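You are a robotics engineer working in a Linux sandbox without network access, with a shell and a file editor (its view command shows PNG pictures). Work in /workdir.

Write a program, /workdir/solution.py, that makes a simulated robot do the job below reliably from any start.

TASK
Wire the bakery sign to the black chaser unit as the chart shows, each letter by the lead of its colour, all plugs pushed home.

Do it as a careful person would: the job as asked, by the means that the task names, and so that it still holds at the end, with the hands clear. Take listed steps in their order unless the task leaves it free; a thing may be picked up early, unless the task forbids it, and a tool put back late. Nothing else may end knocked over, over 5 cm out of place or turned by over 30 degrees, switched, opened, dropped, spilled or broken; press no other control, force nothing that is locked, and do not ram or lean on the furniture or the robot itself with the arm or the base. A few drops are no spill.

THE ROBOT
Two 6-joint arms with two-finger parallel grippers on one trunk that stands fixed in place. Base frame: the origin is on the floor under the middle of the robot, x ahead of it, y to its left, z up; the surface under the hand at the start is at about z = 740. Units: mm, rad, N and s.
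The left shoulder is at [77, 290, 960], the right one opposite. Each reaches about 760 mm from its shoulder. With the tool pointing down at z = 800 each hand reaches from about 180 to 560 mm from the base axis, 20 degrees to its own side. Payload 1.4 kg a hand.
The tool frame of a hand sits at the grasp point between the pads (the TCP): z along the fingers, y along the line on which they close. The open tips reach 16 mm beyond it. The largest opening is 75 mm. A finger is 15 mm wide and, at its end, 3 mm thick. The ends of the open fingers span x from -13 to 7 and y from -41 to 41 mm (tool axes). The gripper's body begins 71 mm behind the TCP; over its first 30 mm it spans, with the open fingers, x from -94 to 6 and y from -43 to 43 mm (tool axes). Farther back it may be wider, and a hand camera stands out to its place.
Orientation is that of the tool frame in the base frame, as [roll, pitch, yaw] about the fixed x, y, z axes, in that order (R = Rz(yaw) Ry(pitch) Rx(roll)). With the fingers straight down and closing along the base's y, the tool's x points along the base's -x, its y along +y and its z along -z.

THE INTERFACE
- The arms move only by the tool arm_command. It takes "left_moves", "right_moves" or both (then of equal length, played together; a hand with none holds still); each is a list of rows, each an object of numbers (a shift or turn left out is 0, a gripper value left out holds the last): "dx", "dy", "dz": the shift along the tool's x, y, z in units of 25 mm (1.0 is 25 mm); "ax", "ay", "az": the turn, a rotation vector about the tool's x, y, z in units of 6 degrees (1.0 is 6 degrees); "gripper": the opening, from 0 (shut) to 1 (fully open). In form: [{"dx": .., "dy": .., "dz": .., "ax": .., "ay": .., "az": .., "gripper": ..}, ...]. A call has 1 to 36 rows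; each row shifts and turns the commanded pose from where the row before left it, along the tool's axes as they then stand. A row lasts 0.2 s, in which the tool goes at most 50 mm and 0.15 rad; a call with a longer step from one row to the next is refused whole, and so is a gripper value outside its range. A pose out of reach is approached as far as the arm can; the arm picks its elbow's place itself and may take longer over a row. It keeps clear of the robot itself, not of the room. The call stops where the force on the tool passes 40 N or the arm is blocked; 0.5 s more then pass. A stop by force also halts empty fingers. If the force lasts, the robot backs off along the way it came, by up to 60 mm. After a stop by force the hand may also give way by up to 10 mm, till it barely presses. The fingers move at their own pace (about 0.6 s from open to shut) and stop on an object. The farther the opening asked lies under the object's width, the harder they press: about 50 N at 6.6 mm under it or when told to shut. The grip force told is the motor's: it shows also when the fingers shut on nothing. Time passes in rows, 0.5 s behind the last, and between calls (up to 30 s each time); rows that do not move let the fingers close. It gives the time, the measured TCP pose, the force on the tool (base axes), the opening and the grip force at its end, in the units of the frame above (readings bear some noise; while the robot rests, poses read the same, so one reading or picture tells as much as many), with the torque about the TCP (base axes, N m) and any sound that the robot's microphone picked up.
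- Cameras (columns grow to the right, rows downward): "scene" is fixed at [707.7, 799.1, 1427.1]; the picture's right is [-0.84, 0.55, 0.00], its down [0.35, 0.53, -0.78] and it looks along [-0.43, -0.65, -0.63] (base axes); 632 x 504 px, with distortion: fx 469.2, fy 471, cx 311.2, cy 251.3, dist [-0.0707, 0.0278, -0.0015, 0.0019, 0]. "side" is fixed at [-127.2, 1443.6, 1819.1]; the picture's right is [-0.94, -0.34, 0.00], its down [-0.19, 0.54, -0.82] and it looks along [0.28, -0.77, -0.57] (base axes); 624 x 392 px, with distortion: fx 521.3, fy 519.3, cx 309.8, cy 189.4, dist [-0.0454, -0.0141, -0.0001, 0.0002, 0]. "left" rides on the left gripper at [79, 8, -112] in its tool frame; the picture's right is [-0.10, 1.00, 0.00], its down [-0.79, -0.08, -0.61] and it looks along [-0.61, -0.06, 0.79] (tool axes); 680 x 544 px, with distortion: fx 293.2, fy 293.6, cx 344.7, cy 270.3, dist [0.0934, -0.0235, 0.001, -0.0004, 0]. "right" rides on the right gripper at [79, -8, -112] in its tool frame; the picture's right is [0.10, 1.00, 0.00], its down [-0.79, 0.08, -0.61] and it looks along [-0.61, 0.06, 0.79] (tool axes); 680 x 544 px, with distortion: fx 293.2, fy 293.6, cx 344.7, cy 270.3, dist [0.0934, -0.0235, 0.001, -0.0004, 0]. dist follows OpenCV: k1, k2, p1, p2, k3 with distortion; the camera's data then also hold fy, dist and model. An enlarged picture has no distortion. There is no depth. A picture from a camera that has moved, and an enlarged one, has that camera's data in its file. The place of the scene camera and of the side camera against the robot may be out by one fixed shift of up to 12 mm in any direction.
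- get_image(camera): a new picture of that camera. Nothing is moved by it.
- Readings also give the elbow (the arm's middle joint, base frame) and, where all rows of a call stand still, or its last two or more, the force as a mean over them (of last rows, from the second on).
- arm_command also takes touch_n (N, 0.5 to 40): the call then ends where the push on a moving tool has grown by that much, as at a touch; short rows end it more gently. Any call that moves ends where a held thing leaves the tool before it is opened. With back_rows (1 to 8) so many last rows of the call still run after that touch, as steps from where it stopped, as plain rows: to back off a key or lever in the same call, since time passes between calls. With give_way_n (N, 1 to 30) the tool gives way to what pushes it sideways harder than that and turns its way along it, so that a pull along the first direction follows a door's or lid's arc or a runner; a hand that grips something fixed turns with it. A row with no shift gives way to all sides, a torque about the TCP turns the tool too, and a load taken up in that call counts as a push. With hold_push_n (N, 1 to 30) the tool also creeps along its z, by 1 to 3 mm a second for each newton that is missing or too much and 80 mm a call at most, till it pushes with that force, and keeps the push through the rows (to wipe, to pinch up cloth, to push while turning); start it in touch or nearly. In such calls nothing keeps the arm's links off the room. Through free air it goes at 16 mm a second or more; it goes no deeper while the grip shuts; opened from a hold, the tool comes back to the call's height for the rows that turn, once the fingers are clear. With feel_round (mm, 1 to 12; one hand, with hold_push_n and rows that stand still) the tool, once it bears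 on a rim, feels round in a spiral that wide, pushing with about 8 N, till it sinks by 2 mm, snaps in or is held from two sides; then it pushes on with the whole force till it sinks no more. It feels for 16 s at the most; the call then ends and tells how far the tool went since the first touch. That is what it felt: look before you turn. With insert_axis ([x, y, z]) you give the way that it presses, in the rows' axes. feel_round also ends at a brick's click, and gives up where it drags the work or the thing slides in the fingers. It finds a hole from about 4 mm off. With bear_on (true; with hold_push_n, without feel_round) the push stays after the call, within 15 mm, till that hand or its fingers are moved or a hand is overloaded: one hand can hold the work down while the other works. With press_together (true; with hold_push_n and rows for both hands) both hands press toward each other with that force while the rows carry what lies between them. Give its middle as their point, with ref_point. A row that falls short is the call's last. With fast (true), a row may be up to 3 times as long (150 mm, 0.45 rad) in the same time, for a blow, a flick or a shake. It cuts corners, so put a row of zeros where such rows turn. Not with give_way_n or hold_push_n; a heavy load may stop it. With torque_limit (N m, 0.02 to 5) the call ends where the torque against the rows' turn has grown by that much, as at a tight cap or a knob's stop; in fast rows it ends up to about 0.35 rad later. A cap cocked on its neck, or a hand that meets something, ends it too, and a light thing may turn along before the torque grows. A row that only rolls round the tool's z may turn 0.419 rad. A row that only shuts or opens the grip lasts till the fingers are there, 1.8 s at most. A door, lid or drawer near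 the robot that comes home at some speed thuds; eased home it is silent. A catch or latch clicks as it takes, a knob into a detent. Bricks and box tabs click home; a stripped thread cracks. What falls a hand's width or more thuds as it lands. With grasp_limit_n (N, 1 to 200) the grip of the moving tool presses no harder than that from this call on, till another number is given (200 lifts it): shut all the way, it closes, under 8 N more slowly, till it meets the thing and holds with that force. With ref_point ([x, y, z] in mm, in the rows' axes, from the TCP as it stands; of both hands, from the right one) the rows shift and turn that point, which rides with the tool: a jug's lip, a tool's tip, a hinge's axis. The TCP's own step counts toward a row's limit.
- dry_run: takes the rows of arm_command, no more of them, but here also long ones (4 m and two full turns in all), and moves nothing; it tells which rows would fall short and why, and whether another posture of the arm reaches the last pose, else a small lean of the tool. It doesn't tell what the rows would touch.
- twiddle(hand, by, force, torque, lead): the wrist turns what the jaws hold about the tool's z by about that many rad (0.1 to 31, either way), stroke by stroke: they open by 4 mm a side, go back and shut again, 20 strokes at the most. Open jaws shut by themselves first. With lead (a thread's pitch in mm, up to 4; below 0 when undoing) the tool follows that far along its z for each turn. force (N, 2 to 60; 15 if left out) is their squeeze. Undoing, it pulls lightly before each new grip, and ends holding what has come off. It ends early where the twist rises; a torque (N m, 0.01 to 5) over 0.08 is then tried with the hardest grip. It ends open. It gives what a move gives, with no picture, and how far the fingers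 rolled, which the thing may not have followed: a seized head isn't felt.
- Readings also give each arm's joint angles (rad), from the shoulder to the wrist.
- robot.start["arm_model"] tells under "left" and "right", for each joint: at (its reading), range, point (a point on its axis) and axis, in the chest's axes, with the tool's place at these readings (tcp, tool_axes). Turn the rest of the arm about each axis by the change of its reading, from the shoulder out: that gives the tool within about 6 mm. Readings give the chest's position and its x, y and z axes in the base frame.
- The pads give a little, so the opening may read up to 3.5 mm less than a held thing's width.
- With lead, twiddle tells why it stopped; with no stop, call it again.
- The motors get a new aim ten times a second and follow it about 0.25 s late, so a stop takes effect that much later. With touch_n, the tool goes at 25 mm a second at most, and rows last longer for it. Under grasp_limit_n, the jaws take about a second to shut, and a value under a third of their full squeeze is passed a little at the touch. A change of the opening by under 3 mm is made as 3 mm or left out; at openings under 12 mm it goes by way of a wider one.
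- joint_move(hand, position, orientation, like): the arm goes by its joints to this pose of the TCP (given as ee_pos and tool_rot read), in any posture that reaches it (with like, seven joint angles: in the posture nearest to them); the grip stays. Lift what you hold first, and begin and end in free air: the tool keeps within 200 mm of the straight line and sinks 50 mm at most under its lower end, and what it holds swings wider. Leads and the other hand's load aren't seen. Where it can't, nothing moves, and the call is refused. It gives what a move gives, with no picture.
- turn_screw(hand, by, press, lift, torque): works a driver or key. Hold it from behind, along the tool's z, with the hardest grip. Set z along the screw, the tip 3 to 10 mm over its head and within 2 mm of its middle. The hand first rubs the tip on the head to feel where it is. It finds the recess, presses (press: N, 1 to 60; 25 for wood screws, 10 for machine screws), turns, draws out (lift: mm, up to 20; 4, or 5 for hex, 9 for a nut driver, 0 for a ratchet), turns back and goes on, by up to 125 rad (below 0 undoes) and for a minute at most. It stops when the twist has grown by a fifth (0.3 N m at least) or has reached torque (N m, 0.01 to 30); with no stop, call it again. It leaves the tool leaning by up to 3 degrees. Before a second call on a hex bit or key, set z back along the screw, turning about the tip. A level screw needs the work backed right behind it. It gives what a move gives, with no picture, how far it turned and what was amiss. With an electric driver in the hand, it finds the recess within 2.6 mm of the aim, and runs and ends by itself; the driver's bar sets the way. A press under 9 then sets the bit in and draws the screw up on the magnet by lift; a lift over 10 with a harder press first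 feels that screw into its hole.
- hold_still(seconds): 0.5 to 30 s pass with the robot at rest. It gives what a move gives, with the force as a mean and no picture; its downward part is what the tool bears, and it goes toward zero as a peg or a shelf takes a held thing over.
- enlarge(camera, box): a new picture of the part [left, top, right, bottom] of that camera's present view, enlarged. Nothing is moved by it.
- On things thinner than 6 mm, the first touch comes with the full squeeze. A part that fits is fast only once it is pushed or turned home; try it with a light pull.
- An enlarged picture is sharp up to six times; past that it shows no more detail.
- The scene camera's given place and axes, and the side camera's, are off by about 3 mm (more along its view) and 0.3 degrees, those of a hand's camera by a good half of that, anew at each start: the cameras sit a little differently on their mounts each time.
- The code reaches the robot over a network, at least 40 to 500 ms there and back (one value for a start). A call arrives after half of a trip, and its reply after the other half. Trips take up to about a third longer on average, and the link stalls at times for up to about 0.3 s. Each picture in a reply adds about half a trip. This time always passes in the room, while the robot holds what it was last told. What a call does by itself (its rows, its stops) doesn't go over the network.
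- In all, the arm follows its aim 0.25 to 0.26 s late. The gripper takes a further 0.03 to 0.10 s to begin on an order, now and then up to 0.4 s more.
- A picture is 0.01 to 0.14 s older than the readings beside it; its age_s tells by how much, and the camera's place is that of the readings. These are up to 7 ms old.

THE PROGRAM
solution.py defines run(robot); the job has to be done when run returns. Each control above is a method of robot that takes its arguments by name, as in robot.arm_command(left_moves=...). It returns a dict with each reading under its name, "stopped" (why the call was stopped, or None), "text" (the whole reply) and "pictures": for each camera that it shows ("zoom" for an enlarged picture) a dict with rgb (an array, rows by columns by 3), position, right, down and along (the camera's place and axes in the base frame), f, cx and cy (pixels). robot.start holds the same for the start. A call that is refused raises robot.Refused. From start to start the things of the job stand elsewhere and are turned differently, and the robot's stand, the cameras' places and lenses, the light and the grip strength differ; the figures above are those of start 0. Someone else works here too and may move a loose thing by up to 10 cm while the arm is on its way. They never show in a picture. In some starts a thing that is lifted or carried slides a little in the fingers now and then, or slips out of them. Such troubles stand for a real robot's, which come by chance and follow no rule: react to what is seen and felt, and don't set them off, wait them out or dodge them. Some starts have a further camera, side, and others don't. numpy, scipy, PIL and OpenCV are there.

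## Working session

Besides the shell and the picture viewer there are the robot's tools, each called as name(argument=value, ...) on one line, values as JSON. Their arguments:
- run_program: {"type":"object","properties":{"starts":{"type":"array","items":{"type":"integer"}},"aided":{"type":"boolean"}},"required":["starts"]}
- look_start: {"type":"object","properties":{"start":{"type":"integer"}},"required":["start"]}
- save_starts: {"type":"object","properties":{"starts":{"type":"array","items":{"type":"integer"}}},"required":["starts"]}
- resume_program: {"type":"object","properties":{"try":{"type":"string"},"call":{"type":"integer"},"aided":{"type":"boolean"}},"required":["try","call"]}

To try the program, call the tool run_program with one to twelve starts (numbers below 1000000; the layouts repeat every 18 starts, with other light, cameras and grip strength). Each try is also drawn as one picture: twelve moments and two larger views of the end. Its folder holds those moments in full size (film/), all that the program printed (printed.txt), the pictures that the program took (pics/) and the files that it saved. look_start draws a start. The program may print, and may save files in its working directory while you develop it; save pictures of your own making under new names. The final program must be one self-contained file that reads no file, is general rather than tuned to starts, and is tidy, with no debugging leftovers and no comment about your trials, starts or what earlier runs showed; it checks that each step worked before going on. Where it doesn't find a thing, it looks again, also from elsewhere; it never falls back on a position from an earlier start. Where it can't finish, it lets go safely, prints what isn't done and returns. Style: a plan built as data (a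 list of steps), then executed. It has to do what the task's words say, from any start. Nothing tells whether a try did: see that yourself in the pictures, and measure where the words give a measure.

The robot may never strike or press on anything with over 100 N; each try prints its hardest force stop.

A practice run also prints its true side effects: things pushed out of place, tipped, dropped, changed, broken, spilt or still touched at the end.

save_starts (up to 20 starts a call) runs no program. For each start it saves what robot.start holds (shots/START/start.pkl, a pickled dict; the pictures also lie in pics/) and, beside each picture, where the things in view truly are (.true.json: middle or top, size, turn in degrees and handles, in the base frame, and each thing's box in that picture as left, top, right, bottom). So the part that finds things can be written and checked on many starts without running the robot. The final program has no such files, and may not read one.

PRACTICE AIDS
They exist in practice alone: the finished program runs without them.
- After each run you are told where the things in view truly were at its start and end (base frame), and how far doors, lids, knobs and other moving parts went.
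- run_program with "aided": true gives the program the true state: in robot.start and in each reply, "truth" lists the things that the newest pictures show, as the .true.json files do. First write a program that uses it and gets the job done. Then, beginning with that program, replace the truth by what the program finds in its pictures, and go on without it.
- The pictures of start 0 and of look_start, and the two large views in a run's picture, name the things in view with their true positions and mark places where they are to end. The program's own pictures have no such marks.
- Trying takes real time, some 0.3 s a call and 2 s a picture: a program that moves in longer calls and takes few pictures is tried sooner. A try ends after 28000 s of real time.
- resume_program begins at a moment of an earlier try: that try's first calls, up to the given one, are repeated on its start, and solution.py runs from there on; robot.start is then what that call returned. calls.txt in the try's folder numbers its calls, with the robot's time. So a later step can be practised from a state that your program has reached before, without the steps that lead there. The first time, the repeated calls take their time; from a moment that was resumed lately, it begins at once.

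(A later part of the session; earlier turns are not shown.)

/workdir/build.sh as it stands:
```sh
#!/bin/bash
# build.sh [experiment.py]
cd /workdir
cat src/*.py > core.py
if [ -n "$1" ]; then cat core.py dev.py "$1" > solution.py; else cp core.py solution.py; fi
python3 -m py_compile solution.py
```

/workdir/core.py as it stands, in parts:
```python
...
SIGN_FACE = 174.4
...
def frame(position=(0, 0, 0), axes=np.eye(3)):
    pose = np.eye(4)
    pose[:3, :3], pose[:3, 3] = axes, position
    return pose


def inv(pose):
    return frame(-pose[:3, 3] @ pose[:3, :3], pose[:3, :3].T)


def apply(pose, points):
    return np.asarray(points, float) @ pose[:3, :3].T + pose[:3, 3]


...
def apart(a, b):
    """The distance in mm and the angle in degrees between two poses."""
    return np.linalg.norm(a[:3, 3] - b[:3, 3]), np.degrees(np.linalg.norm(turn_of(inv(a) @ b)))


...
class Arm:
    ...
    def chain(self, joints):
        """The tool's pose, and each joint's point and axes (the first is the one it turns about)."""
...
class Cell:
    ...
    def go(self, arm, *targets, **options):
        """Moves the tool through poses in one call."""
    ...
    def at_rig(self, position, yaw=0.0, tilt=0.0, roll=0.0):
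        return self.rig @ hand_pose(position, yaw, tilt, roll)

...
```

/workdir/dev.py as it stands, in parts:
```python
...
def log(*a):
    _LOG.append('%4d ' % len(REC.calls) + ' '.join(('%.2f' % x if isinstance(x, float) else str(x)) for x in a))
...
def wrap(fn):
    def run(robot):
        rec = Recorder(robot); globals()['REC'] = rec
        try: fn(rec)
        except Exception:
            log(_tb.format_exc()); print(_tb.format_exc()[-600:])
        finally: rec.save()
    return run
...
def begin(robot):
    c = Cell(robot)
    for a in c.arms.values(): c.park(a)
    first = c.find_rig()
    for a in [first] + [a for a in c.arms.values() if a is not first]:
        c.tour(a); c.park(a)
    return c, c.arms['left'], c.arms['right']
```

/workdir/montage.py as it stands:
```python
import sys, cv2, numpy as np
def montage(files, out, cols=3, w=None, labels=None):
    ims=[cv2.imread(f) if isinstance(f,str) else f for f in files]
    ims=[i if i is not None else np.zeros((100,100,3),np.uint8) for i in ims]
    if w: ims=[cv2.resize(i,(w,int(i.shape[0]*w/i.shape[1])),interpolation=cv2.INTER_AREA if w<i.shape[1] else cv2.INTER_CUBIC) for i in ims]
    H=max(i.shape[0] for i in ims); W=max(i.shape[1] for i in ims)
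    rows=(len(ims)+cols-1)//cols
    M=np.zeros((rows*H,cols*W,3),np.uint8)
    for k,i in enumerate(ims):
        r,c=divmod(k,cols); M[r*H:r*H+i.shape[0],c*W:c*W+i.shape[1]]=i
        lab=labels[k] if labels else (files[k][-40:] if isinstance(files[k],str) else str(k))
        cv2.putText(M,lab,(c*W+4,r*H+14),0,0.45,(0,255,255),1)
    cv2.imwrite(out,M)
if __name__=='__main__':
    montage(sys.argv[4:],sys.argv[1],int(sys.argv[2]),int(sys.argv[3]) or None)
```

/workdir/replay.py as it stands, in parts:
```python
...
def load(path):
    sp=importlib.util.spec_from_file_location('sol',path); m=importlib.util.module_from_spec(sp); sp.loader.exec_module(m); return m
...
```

```bash
cd /workdir; R=$(ls -d runs/* | tail -1); cat $R/log.txt | sed 's/right_ee_pos.*chest axes[^|]*|//' | cut -c1-520
```

```text
  41 split 5 tip [172.8 -79.8  -9.5] F [-7.5  0.   2.6] lag [-1.8  0.2 -1.1 -5.   3.4 -0.4] mm 39 deg 8 []
  42 split 12 tip [175.3 -77.6  -8.8] F [-19.5   7.7   2.5] lag [ -3.6  -0.2  -2.7 -12.3   6.7  -0.5] mm 89 deg 18 []
  43 split 16 tip [176.7 -76.6  -8.7] F [-25.4   8.5   3.8] lag [ -4.5  -0.5  -3.5 -16.    9.1  -0.5] mm 117 deg 24 []
  44 split 18 tip [177.5 -75.9  -7.9] F [-26.4   7.    1.8] lag [ -5.   -0.7  -3.5 -18.5  10.3  -0.6] mm 131 deg 27 []
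  45 split 20 tip [178.4 -75.4  -7.5] F [-23.7   0.5   3.3] lag [ -5.4  -0.7  -4.1 -20.1  11.6  -0.4] mm 145 deg 29 []
  46 split 22 tip [179.2 -75.   -7.4] F [-31.4   7.7   1.9] lag [ -6.   -1.   -4.5 -22.   12.6  -0.6] mm 159 deg 32 []
  47 split 24 tip [179.7 -74.6  -7.4] F [-31.    4.2   2.3] lag [ -6.4  -1.   -5.1 -23.7  13.9  -0.5] mm 173 deg 35 []
  48    [stopped: stopped in row 2 (left hand): the force on the tool passed its limit at 40 N (the readings are from after the stop); the commanded pose is now the measured one]
  48 split 27 tip [168.8 -69.3 -12.7] F [-1.6  2.2  0.1] lag [-0.1 -0.5  0.8 -0.3 -0.2 -0.3] mm 0 deg 0 ['stops so far: 1, the hardest at 40 N']
  52 touch tip [170.3 160.2  -6.9] F [-7.2 -2.   6.3] lag [-1.   1.3 -1.3 -2.9  1.3 -0.6] mm 23 deg 2 ['stops so far: 1, the hardest at 40 N']
  53 hold tip [168.4 161.8  -5.3] F [-27.8  -0.3  22.4] lag [  1.3  -6.1  18.6 -31.9   6.6   1.3] mm 20 deg 19 ['stops so far: 1, the hardest at 40 N']
  53 time: 76.8 | left_ee_pos: [445.6, 197.6, 791.2] | left_tool_rot: [-3.102, 0.368, -3.126] | left_ft_force: [-27.8, -0.3, 22.4] | left_mean force: [-26.76, -0.64, 20.14] | left_moment: [0.15, -0.44, 0.21] | left_grip_width: 0.0 | left_grasp_force: 0.0 | left_joint angles: [0.257, 0.534, 0.0, 1.944, 0.295, 1.628, 0.253] | left_elbow: [209.0, 261.1, 1186.9] |  stops so far: 1, the hardest at 40 N
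  54    [stopped: stopped in row 11 (left hand): the force on the tool passed its limit at 40 N (the readings are from after the stop); the commanded pose is now the measured one]
  54 hold tip [155.4 160.2  -2.1] F [ 2.1 -1.  -0.2] lag [ 0.9 -0.2  1.6 -3.   0.4  0.8] mm 0 deg 0 ['stops so far: 2, the hardest at 40 N']
  54 time: 79.5 | left_ee_pos: [434.6, 196.2, 793.0] | left_tool_rot: [-3.098, 0.211, -3.136] | left_ft_force: [2.1, -1.0, -0.2] | left_mean force: [-31.65, -0.52, 23.03] | left_moment: [-0.05, 0.11, 0.03] | left_grip_width: 0.0 | left_grasp_force: 0.0 | left_joint angles: [0.248, 0.6, 0.0, 1.801, 0.522, 1.581, 0.246] | left_elbow: [224.2, 259.0, 1178.0] |  stops so far: 2, the hardest at 40 N | stopped in row 11 (left hand)
  55    [stopped: stopped in row 25 (left hand): the force on the tool passed its limit at 40 N (the readings are from after the stop); the commanded pose is now the measured one]
  55 hold tip [131.3 166.1   1.8] F [ 1.6 -1.3  0.7] lag [ 0.9 -0.2  1.6 -3.   0.4  0.8] mm 0 deg 0 ['stops so far: 3, the hardest at 40 N']
  55 time: 84.9 | left_ee_pos: [413.6, 201.0, 793.3] | left_tool_rot: [3.11, -0.094, -3.123] | left_ft_force: [1.6, -1.3, 0.7] | left_mean force: [-25.74, 0.97, 10.78] | left_moment: [0.02, 0.11, -0.01] | left_grip_width: 0.0 | left_grasp_force: 0.0 | left_joint angles: [0.244, 0.798, 0.0, 1.491, 0.953, 1.578, 0.264] | left_elbow: [262.9, 249.1, 1144.0] |  stops so far: 3, the hardest at 40 N | stopped in row 25 (left h
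  58 touch tip [168.3 166.1 -20.3] F [ 0.4 -2.4 -6.1] lag [-0.5 -2.2 -1.4 -1.5  0.9  0.3] mm 43 deg 4 ['stops so far: 3, the hardest at 40 N']
  59    [stopped: stopped in row 8 (left hand): the arm was blocked (hand on something outside); the commanded pose is now the measured one]
  59 ten tip [156.7 166.6 -25.5] F [-0.2 -0.8 -0.4] lag [ 0.9  2.2  1.7 -5.4  0.7 -0. ] mm 0 deg 0 ['stops so far: 4, the hardest at 40 N']
  60    [stopped: stopped in row 5 (left hand): the arm was blocked (hand on something outside); the commanded pose is now the measured one]
  60 quick tip [160.9 168.9  -4.4] F [-3.3  0.3  1.8] lag [ 0.9  2.2  1.7 -5.4  0.7 -0. ] mm 0 deg 0 ['stops so far: 5, the hardest at 40 N']
  60 time: 94.6 | left_ee_pos: [434.5, 204.7, 793.1] | left_tool_rot: [-3.079, 0.61, -3.074] | left_ft_force: [-3.3, 0.3, 1.8] | left_moment: [-0.05, -0.07, 0.0] | left_grip_width: 0.0 | left_grasp_force: 0.0 | left_joint angles: [0.276, 0.382, 0.0, 2.278, -0.12, 1.705, 0.281] | left_elbow: [173.9, 268.0, 1205.2] |  stops so far: 5, the hardest at 40 N | stopped in row 5 (left hand): the arm was blocked (hand on something outside); the commanded 
```

```bash
cd /workdir; cat > e11.py <<'E'
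RESUME = ('011_start0', 38)
def main(robot):
    c, L, R = begin(robot)
    nose = np.array([0, 0, 16.])
    def tell(a, tag):
        lag = a.aim - a.joints - a.bias
        log(tag, 'tip', apply(inv(c.rig) @ a.pose, nose), 'F', a.force, 'lag', np.degrees(lag), 'mm %.0f deg %.0f' % apart(a.chain(a.aim)[0], a.told), np.degrees(a.bias))
    def at(x, y, t=30): return c.at_rig([SIGN_FACE + x, y, -10], 0, t) @ frame(-nose)
    c.go(L, at(-30, 180) @ frame([0, 0, -80]), at(-20, 180), grip=0)
    for tag, fs, step in (('small', (2, 5, 8, 10, 12, 14, 16, 18, 20, 22), 10), ('four', (2, 6, 10, 14, 18, 22), 10), ('slow', (2, 20), 5), ('six', (2, 8, 14, 20), 30)):
        c.go(L, at(-20, 180), step=10, push=X * 0); c.go(L, at(-20, 180), step=10); c.go(L, at(-12, 180), step=8)
        for f in fs:
            ok = c.go(L, at(0.5 * f - 5, 180), step=step, push=X * f, point=nose); tell(L, '%s %d' % (tag, f))
            if not ok: break
run = wrap(main)
E
./build.sh e11.py
```

```text
(no output)
```

resume_program(try="011_start0", call=38, aided=true)

```text
start 0: the program ran to its end; ended at 96 s after 35 calls; force stops 0; side effects: none; picture: runs/021_start0/film.png
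truly, at the start (base frame, mm): green jumper lead middle [465.0, -312.0, 743.0]; green barrel plug middle [313.0, -290.0, 746.0], turned -98.0 degrees; green barrel plug middle [616.0, -333.0, 746.0], turned -98.0 degrees; red jumper lead middle [444.0, 435.0, 743.0]; red barrel plug middle [296.0, 472.0, 746.0], turned -104.0 degrees; red barrel plug middle [593.0, 399.0, 746.0], turned -104.0 degrees; yellow jumper lead middle [346.0, -350.0, 743.0]; yellow barrel plug middle [193.0, -341.0, 746.0], turned -93.0 degrees; yellow barrel plug middle [499.0, -359.0, 746.0], turned -93.0 degrees; blue jumper lead middle [483.0, 293.0, 743.0]; blue barrel plug middle [330.0, 286.0, 746.0], turned -87.0 degrees; blue barrel plug middle [636.0, 302.0, 746.0], turned -87.0 degrees; white jumper lead middle [355.0, 350.0, 743.0]; white barrel plug middle [202.0, 345.0, 746.0], turned -88.0 degrees; white barrel plug middle [508.0, 356.0, 746.0], turned -88.0 degrees; orange jumper lead middle [431.0, -240.0, 743.0]
truly, at the end (base frame, mm): green jumper lead middle [465.0, -312.0, 743.0]; green barrel plug middle [313.0, -290.0, 746.0], turned -98.0 degrees; green barrel plug middle [616.0, -333.0, 746.0], turned -98.0 degrees; red jumper lead middle [444.0, 435.0, 743.0]; red barrel plug middle [296.0, 472.0, 746.0], turned -104.0 degrees; red barrel plug middle [593.0, 399.0, 746.0], turned -104.0 degrees; yellow jumper lead middle [346.0, -350.0, 743.0]; yellow barrel plug middle [193.0, -341.0, 746.0], turned -93.0 degrees; yellow barrel plug middle [499.0, -359.0, 746.0], turned -93.0 degrees; blue jumper lead middle [483.0, 293.0, 743.0]; blue barrel plug middle [330.0, 286.0, 746.0], turned -87.0 degrees; blue barrel plug middle [636.0, 302.0, 746.0], turned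 -87.0 degrees; white jumper lead middle [355.0, 350.0, 743.0]; white barrel plug middle [202.0, 345.0, 746.0], turned -88.0 degrees; white barrel plug middle [508.0, 356.0, 746.0], turned -88.0 degrees; orange jumper lead middle [431.0, -240.0, 743.0]
```

```bash
cd /workdir; R=$(ls -d runs/* | tail -1); cat $R/log.txt | cut -c1-170
```

```text
  43 small 2 tip [168.3 180.2  -7.6] F [-10.9   0.9   4.9] lag [-0.4  1.1 -1.5 -3.2  0.3 -0.4] mm 22 deg 4 [ 0.3  0.1 -0.3  0.2  0.3  0.5]
  44 small 5 tip [168.9 180.7  -7.2] F [-14.3   0.5   7.3] lag [-0.6  0.8 -2.3 -7.7  1.2 -0.4] mm 49 deg 9 [ 0.3  0.1 -0.3  0.2  0.3  0.5]
  45 small 8 tip [169.8 181.1  -6.4] F [-17.6   0.2   5.6] lag [ -0.7   0.5  -3.  -12.3   1.3  -0.4] mm 76 deg 15 [ 0.3  0.1 -0.3  0.2  0.3  0.5]
  46 small 10 tip [170.5 181.1  -6.2] F [-21.1   1.7   4.8] lag [ -0.9   0.2  -3.2 -15.6   2.3  -0.5] mm 94 deg 19 [ 0.3  0.1 -0.3  0.2  0.3  0.5]
  47 small 12 tip [171.  181.   -5.9] F [-21.3   0.4   3.6] lag [ -1.    0.1  -4.  -18.1   2.1  -0.5] mm 112 deg 22 [ 0.3  0.1 -0.3  0.2  0.3  0.5]
  48 small 14 tip [171.6 181.2  -5.8] F [-26.9   2.5   6.6] lag [ -1.1  -0.   -4.8 -20.6   2.3  -0.5] mm 130 deg 26 [ 0.3  0.1 -0.3  0.2  0.3  0.5]
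  49 small 16 tip [171.9 181.5  -5.4] F [-29.4   2.7   7.3] lag [ -1.2  -0.1  -5.5 -23.4   2.8  -0.5] mm 148 deg 29 [ 0.3  0.1 -0.3  0.2  0.3  0.5]
  50 small 18 tip [172.8 181.7  -5.2] F [-33.1   2.9   9.7] lag [ -1.4  -0.3  -6.2 -25.9   3.1  -0.5] mm 166 deg 33 [ 0.3  0.1 -0.3  0.2  0.3  0.5]
  51 small 20 tip [173.3 181.6  -4.7] F [-33.3   2.2   8.2] lag [ -1.5  -0.4  -6.9 -28.6   3.5  -0.5] mm 184 deg 36 [ 0.3  0.1 -0.3  0.2  0.3  0.5]
  52    [stopped: stopped in row 2 (left hand): the arm was blocked (hand on something outside); the commanded pose is now the measured one]
  52 small 22 tip [154.3 182.1  -9. ] F [-3.  -0.2  0.7] lag [-0.3 -0.1  0.3 -0.2 -0.3 -0.5] mm 0 deg 0 [ 0.3  0.1 -0.3  0.2  0.3  0.5]
  56 four 2 tip [168.8 179.5  -6. ] F [-12.3   1.1   7.4] lag [-0.6  1.2 -1.1 -3.1 -0.2 -0.4] mm 8 deg 1 [ 0.2  0.  -0.   2.3 -0.5  0.1]
  57 four 6 tip [170.2 180.   -5.2] F [-14.9  -0.3   7.9] lag [-0.7  1.  -2.7 -8.9  0.8 -0.2] mm 46 deg 8 [ 0.2  0.  -0.   2.3 -0.5  0.1]
  58 four 10 tip [171.5 180.3  -4.4] F [-15.   -0.1   8.6] lag [ -0.9   0.8  -4.  -14.4   1.7  -0.2] mm 82 deg 15 [ 0.2  0.  -0.   2.3 -0.5  0.1]
  59 four 14 tip [172.4 180.3  -4. ] F [-27.9   3.2   9.2] lag [ -1.2   0.5  -5.5 -19.5   2.5  -0.1] mm 118 deg 22 [ 0.2  0.  -0.   2.3 -0.5  0.1]
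  60 four 18 tip [174.  181.   -2.9] F [-32.7   2.2   4.7] lag [ -1.4   0.3  -7.  -24.7   3.2  -0.1] mm 153 deg 29 [ 0.2  0.  -0.   2.3 -0.5  0.1]
  61    [stopped: stopped in row 4 (left hand): the arm was blocked (hand on something outside); the commanded pose is now the measured one]
  61 four 22 tip [153.9 181.6  -8. ] F [-3.   0.4  1.6] lag [-0.2 -0.   0.  -2.3  0.5 -0.1] mm 0 deg 0 [ 0.2  0.  -0.   2.3 -0.5  0.1]
  65 slow 2 tip [168.4 179.6  -6.5] F [-10.7   2.1   5.3] lag [-0.5  1.1 -0.9 -3.4  0.  -0.3] mm 3 deg 1 [ 0.3 -0.1 -0.5  4.6 -0.5  0.3]
  66    [stopped: stopped in row 35 (left hand): the arm was blocked (hand on something outside); the commanded pose is now the measured one]
  66 slow 20 tip [153.4 181.6  -9.4] F [-3.8  1.   0.5] lag [-0.3  0.1  0.5 -4.6  0.5 -0.3] mm 0 deg 0 [ 0.3 -0.1 -0.5  4.6 -0.5  0.3]
  70 six 2 tip [167.7 179.5  -7.7] F [-10.5   1.6   5.5] lag [-0.6  1.1 -1.4 -2.6 -0.  -0.4] mm 2 deg 2 [ 0.2 -0.4 -0.2  5.3 -0.7  0.1]
  71 six 8 tip [170.  180.3  -6.4] F [-19.6   1.5   4.5] lag [ -0.9   0.5  -2.9 -12.2   1.1  -0.3] mm 56 deg 10 [ 0.2 -0.4 -0.2  5.3 -0.7  0.1]
  72 six 14 tip [172.  180.7  -5.3] F [-25.5   1.6   6.1] lag [ -1.1   0.2  -5.3 -19.7   2.6   0. ] mm 110 deg 20 [ 0.2 -0.4 -0.2  5.3 -0.7  0.1]
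  73    [stopped: stopped in row 2 (left hand): the arm was blocked (hand on something outside); the commanded pose is now the measured one]
  73 six 20 tip [155.6 181.3  -9.6] F [-2.1  0.6 -0.2] lag [-0.2  0.4  0.2 -5.3  0.7 -0.1] mm 0 deg 0 [ 0.2 -0.4 -0.2  5.3 -0.7  0.1]
```

```bash
cd /workdir; ls shots/0/pics; python3 -c "
import json; d=json.load(open('shots/0/pics/000_left.true.json')); print(type(d), str(d)[:900])"; cat > a9.py <<'E'
import json,glob,cv2,numpy as np,collections
np.set_printoptions(precision=2,suppress=True,linewidth=200)
T=[]; C=collections.defaultdict(list); crops=collections.defaultdict(list)
for s in range(18):
    for cam in ('left','right'):
        f='shots/%d/pics/000_%s.png'%(s,cam); bgr=cv2.imread(f); im=bgr[...,::-1].astype(np.float32)
        r,g,b=im[...,0],im[...,1],im[...,2]
        tan=(r>60)&(b/(g+1)>0.55)&(b/(g+1)<0.83)&(r/(g+1)>1.0)&(r/(g+1)<1.5)&(r<250); tan[330:]=False
        t=np.median(im[tan],axis=0); T.append(t)
        d=json.load(open(f.replace('.png','.true.json'))); d=d['things'] if isinstance(d,dict) else d
        for th in d:
            if 'barrel plug' in th['name']:
                l,u,rr,dn=th['box']; x,y=int(round((l+rr)/2)),int(round((u+dn)/2))
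                if rr-l<10 or not(16<x<664 and 16<y<528): continue
                c=th['name'].split()[0]; px=np.median(im[y-1:y+2,x-1:x+2].reshape(-1,3),axis=0); C[c].append(np.r_[px,np.log((px+4)/(t+4))]); crops[c].append(bgr[y-16:y+16,x-16:x+16])
T=np.array(T); print('table',np.percentile(np.c_[T[:,1],T[:,0]/T[:,1],T[:,2]/T[:,1]],[0,10,50,90,100],axis=0))
for c,v in C.items():
    v=np.array(v); f=np.c_[v[:,:3],v[:,3]-v[:,4],v[:,5]-v[:,4],v[:,3:].max(1)]; print(c,len(v)); print(np.percentile(f,[10,50,90],axis=0))
rows=[np.hstack((v+[np.zeros((32,32,3),np.uint8)]*20)[:20]) for v in crops.values()]
cv2.imwrite('v/m.png',cv2.resize(np.vstack(rows),None,fx=2.6,fy=2.6,interpolation=cv2.INTER_CUBIC))
E
python3 a9.py
```

```text
000_left.json
000_left.png
000_left.true.json
000_right.json
000_right.png
000_right.true.json
000_scene.json
000_scene.png
000_scene.true.json
000_side.json
000_side.png
000_side.true.json
<class 'dict'> {'time_s': 0.0, 'things': [{'name': 'green jumper lead', 'centre': [465.0, -312.0, 743.0], 'corners': [[595.0, -330.0, 746.0], [334.0, -293.0, 746.0], [334.0, -293.0, 746.0], [595.0, -330.0, 746.0]], 'top_z': 746.0, 'box': [-6, 260, 84, 365]}, {'name': 'green barrel plug', 'centre': [313.0, -290.0, 746.0], 'size': [13.0, 13.0, 46.0], 'yaw': -98.0, 'tilt': 90, 'foot_top_z': [740.0, 753.0]}, {'name': 'green barrel plug', 'centre': [616.0, -333.0, 746.0], 'size': [13.0, 13.0, 46.0], 'yaw': -98.0, 'tilt': 90, 'foot_top_z': [740.0, 753.0], 'box': [78, 361, 98, 380]}, {'name': 'red jumper lead', 'centre': [444.0, 435.0, 743.0], 'corners': [[573.0, 404.0, 746.0], [316.0, 467.0, 746.0], [316.0, 467.0, 746.0], [573.0, 404.0, 746.0]], 'top_z': 746.0, 'box': [542, 82, 689, 295]}, {'name': 'red barrel plug', 'centre': [296.0, 472.0, 746.0], 'size': [13.0, 13.0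, 46.0], 'yaw': -104.0, 'tilt': 90, 'fooTraceback (most recent call last):
  File "/workdir/a9.py", line 13, in <module>
    l,u,rr,dn=th['box']; x,y=int(round((l+rr)/2)),int(round((u+dn)/2))
              ~~^^^^^^^
KeyError: 'box'
```

View /workdir/v/m.png

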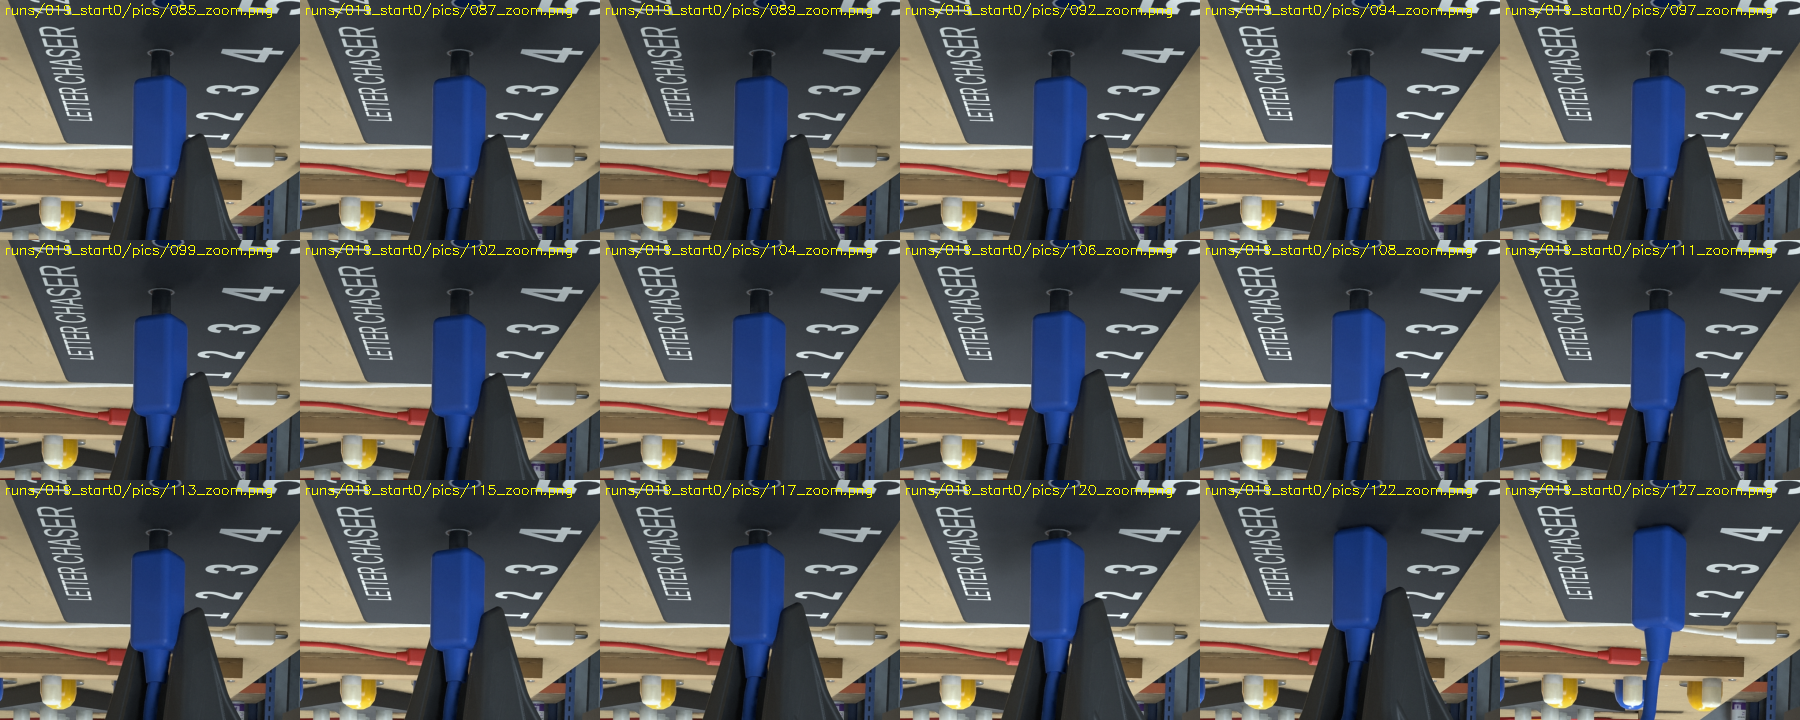

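```bash
cd /workdir; sed -i "s/if 'barrel plug' in th\['name'\]:/if 'barrel plug' in th['name'] and 'box' in th:/" a9.py; python3 a9.py && cp v/m.png v/c.png
```

```text
table [[112.     1.06   0.7 ]
 [127.5    1.09   0.72]
 [144.     1.14   0.74]
 [165.5    1.18   0.78]
 [196.     1.22   0.82]]
green 29
[[ 38.8   95.2   49.2   -1.08  -0.38  -0.41]
 [ 60.   140.    83.    -0.97  -0.26   0.04]
 [ 75.4  174.   107.    -0.8   -0.16   0.16]]
red 29
[[151.6   47.2   41.     0.72   0.13  -0.1 ]
 [188.    66.    60.     0.9    0.19   0.12]
 [225.6   86.4   80.     1.07   0.22   0.26]]
blue 27
[[ 51.8   82.8  144.2   -0.64   0.73   0.34]
 [ 68.   106.   189.    -0.55   0.84   0.53]
 [ 88.   124.2  215.    -0.38   0.92   0.58]]
white 28
[[188.1  191.1  193.    -0.14   0.24   0.54]
 [235.5  235.5  228.    -0.13   0.27   0.71]
 [250.1  248.9  244.3   -0.1    0.29   0.82]]
yellow 28
[[172.1  139.7   20.9   -0.02  -1.55   0.  ]
 [219.5  180.5   48.5    0.05  -0.98   0.32]
 [255.   229.9   79.1    0.09  -0.62   0.41]]
```

View /workdir/v/c.png

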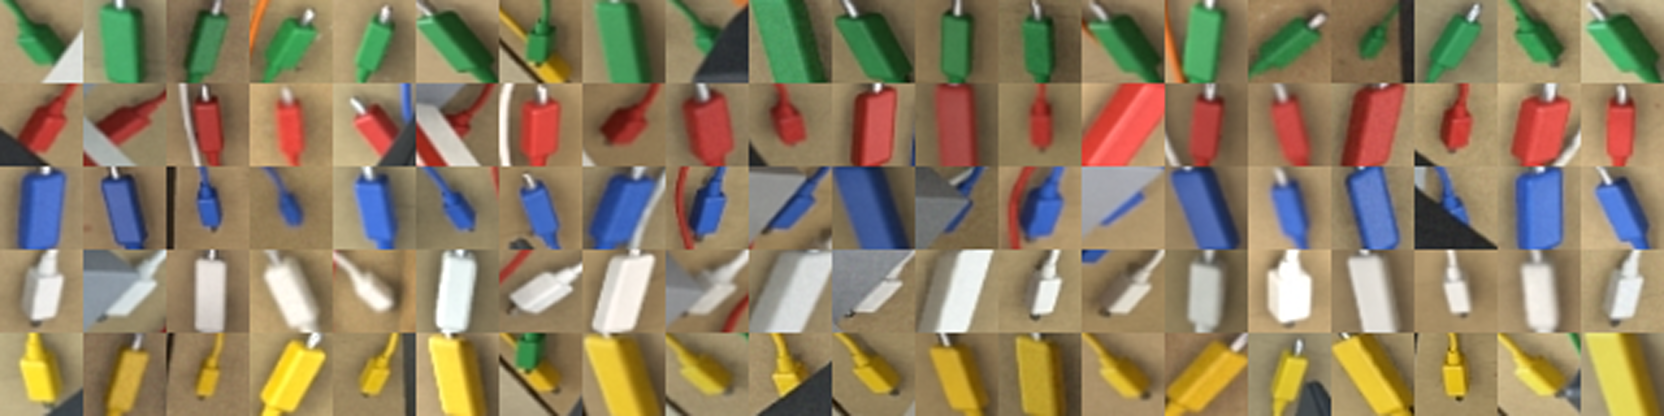

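```bash
cd /workdir; cat > a11.py <<'E'
import json,glob,numpy as np
for s in range(18):
    seen={}
    for f in glob.glob('shots/%d/pics/*.true.json'%s):
        for t in json.load(open(f))['things']: seen[(t['name'],tuple(t['centre']))]=t
    rig=[k[1] for k in seen if 'chaser' in k[0]]
    print(s,rig[:1],' '.join('%s(%d,%d,%d)'%(n[0].upper(),c[0],c[1],seen[n,c]['yaw']+90) for n,c in sorted(seen) if 'barrel' in n and c[0]<470))
print({k[0] for k in seen})
E
python3 a11.py; python3 montage.py v/m.png 3 632 shots/{3,6,9,12,14,16}/pics/000_scene.png
```

```text
0 [] B(330,286,3) G(313,-290,-8) R(296,472,-14) W(202,345,2) Y(193,-341,-3)
1 [] B(274,332,1) G(281,-315,1) R(360,414,1) W(252,420,-8) Y(280,-350,-4)
2 [] B(421,363,11) G(444,-186,-1) R(381,493,3) W(305,412,15) Y(333,-273,-7)
3 [] B(337,333,-8) G(412,-218,-20) R(413,304,16) W(298,463,-14) Y(292,-339,-3)
4 [] B(407,287,19) G(305,-241,1) R(400,404,10) W(299,396,-3) Y(323,-326,0)
5 [] B(366,292,-4) G(307,-357,0) R(344,250,23) W(290,317,-4) Y(275,-418,3)
6 [] B(212,374,4) G(304,-192,-9) R(287,352,8) W(255,432,2) Y(318,-311,2)
7 [] B(250,236,-3) G(388,-387,-5) R(257,357,-5) W(350,296,-18) Y(280,-426,-8)
8 [] B(268,299,3) G(354,-290,-10) R(355,343,-24) W(249,247,18) Y(244,-357,-3)
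9 [] B(245,280,-2) G(405,-251,247) R(343,376,-19) W(252,361,-3) Y(299,-257,-16)
10 [] B(366,331,-1) G(359,-210,-12) R(323,434,8) W(295,395,-5) Y(388,-336,-6)
11 [] B(245,235,17) G(208,-288,1) R(296,399,5) W(190,382,-2) Y(322,-346,26)
12 [] B(321,276,9) G(388,-282,-5) R(427,382,4) W(318,466,-29) Y(321,-368,5)
13 [] B(322,320,9) G(404,-150,-10) R(353,485,-3) W(323,414,-2) Y(346,-315,5)
14 [] B(246,423,0) G(366,-190,-4) R(303,525,-2) W(385,497,-10) Y(243,-264,3)
15 [] B(343,228,-5) G(255,-385,-2) R(336,310,-10) W(241,383,-18) Y(265,-422,-6)
16 [] B(387,382,5) G(442,-253,16) R(306,525,-2) W(317,441,3) Y(382,-298,-4)
17 [] B(267,375,-1) G(388,-281,29) R(346,457,17) W(251,509,-12) Y(371,-315,17)
{'red barrel plug', 'yellow barrel plug', 'orange jumper lead', 'white barrel plug', 'white jumper lead', 'red jumper lead', 'yellow jumper lead', 'blue barrel plug', 'blue jumper lead', 'green barrel plug', 'green jumper lead'}
```

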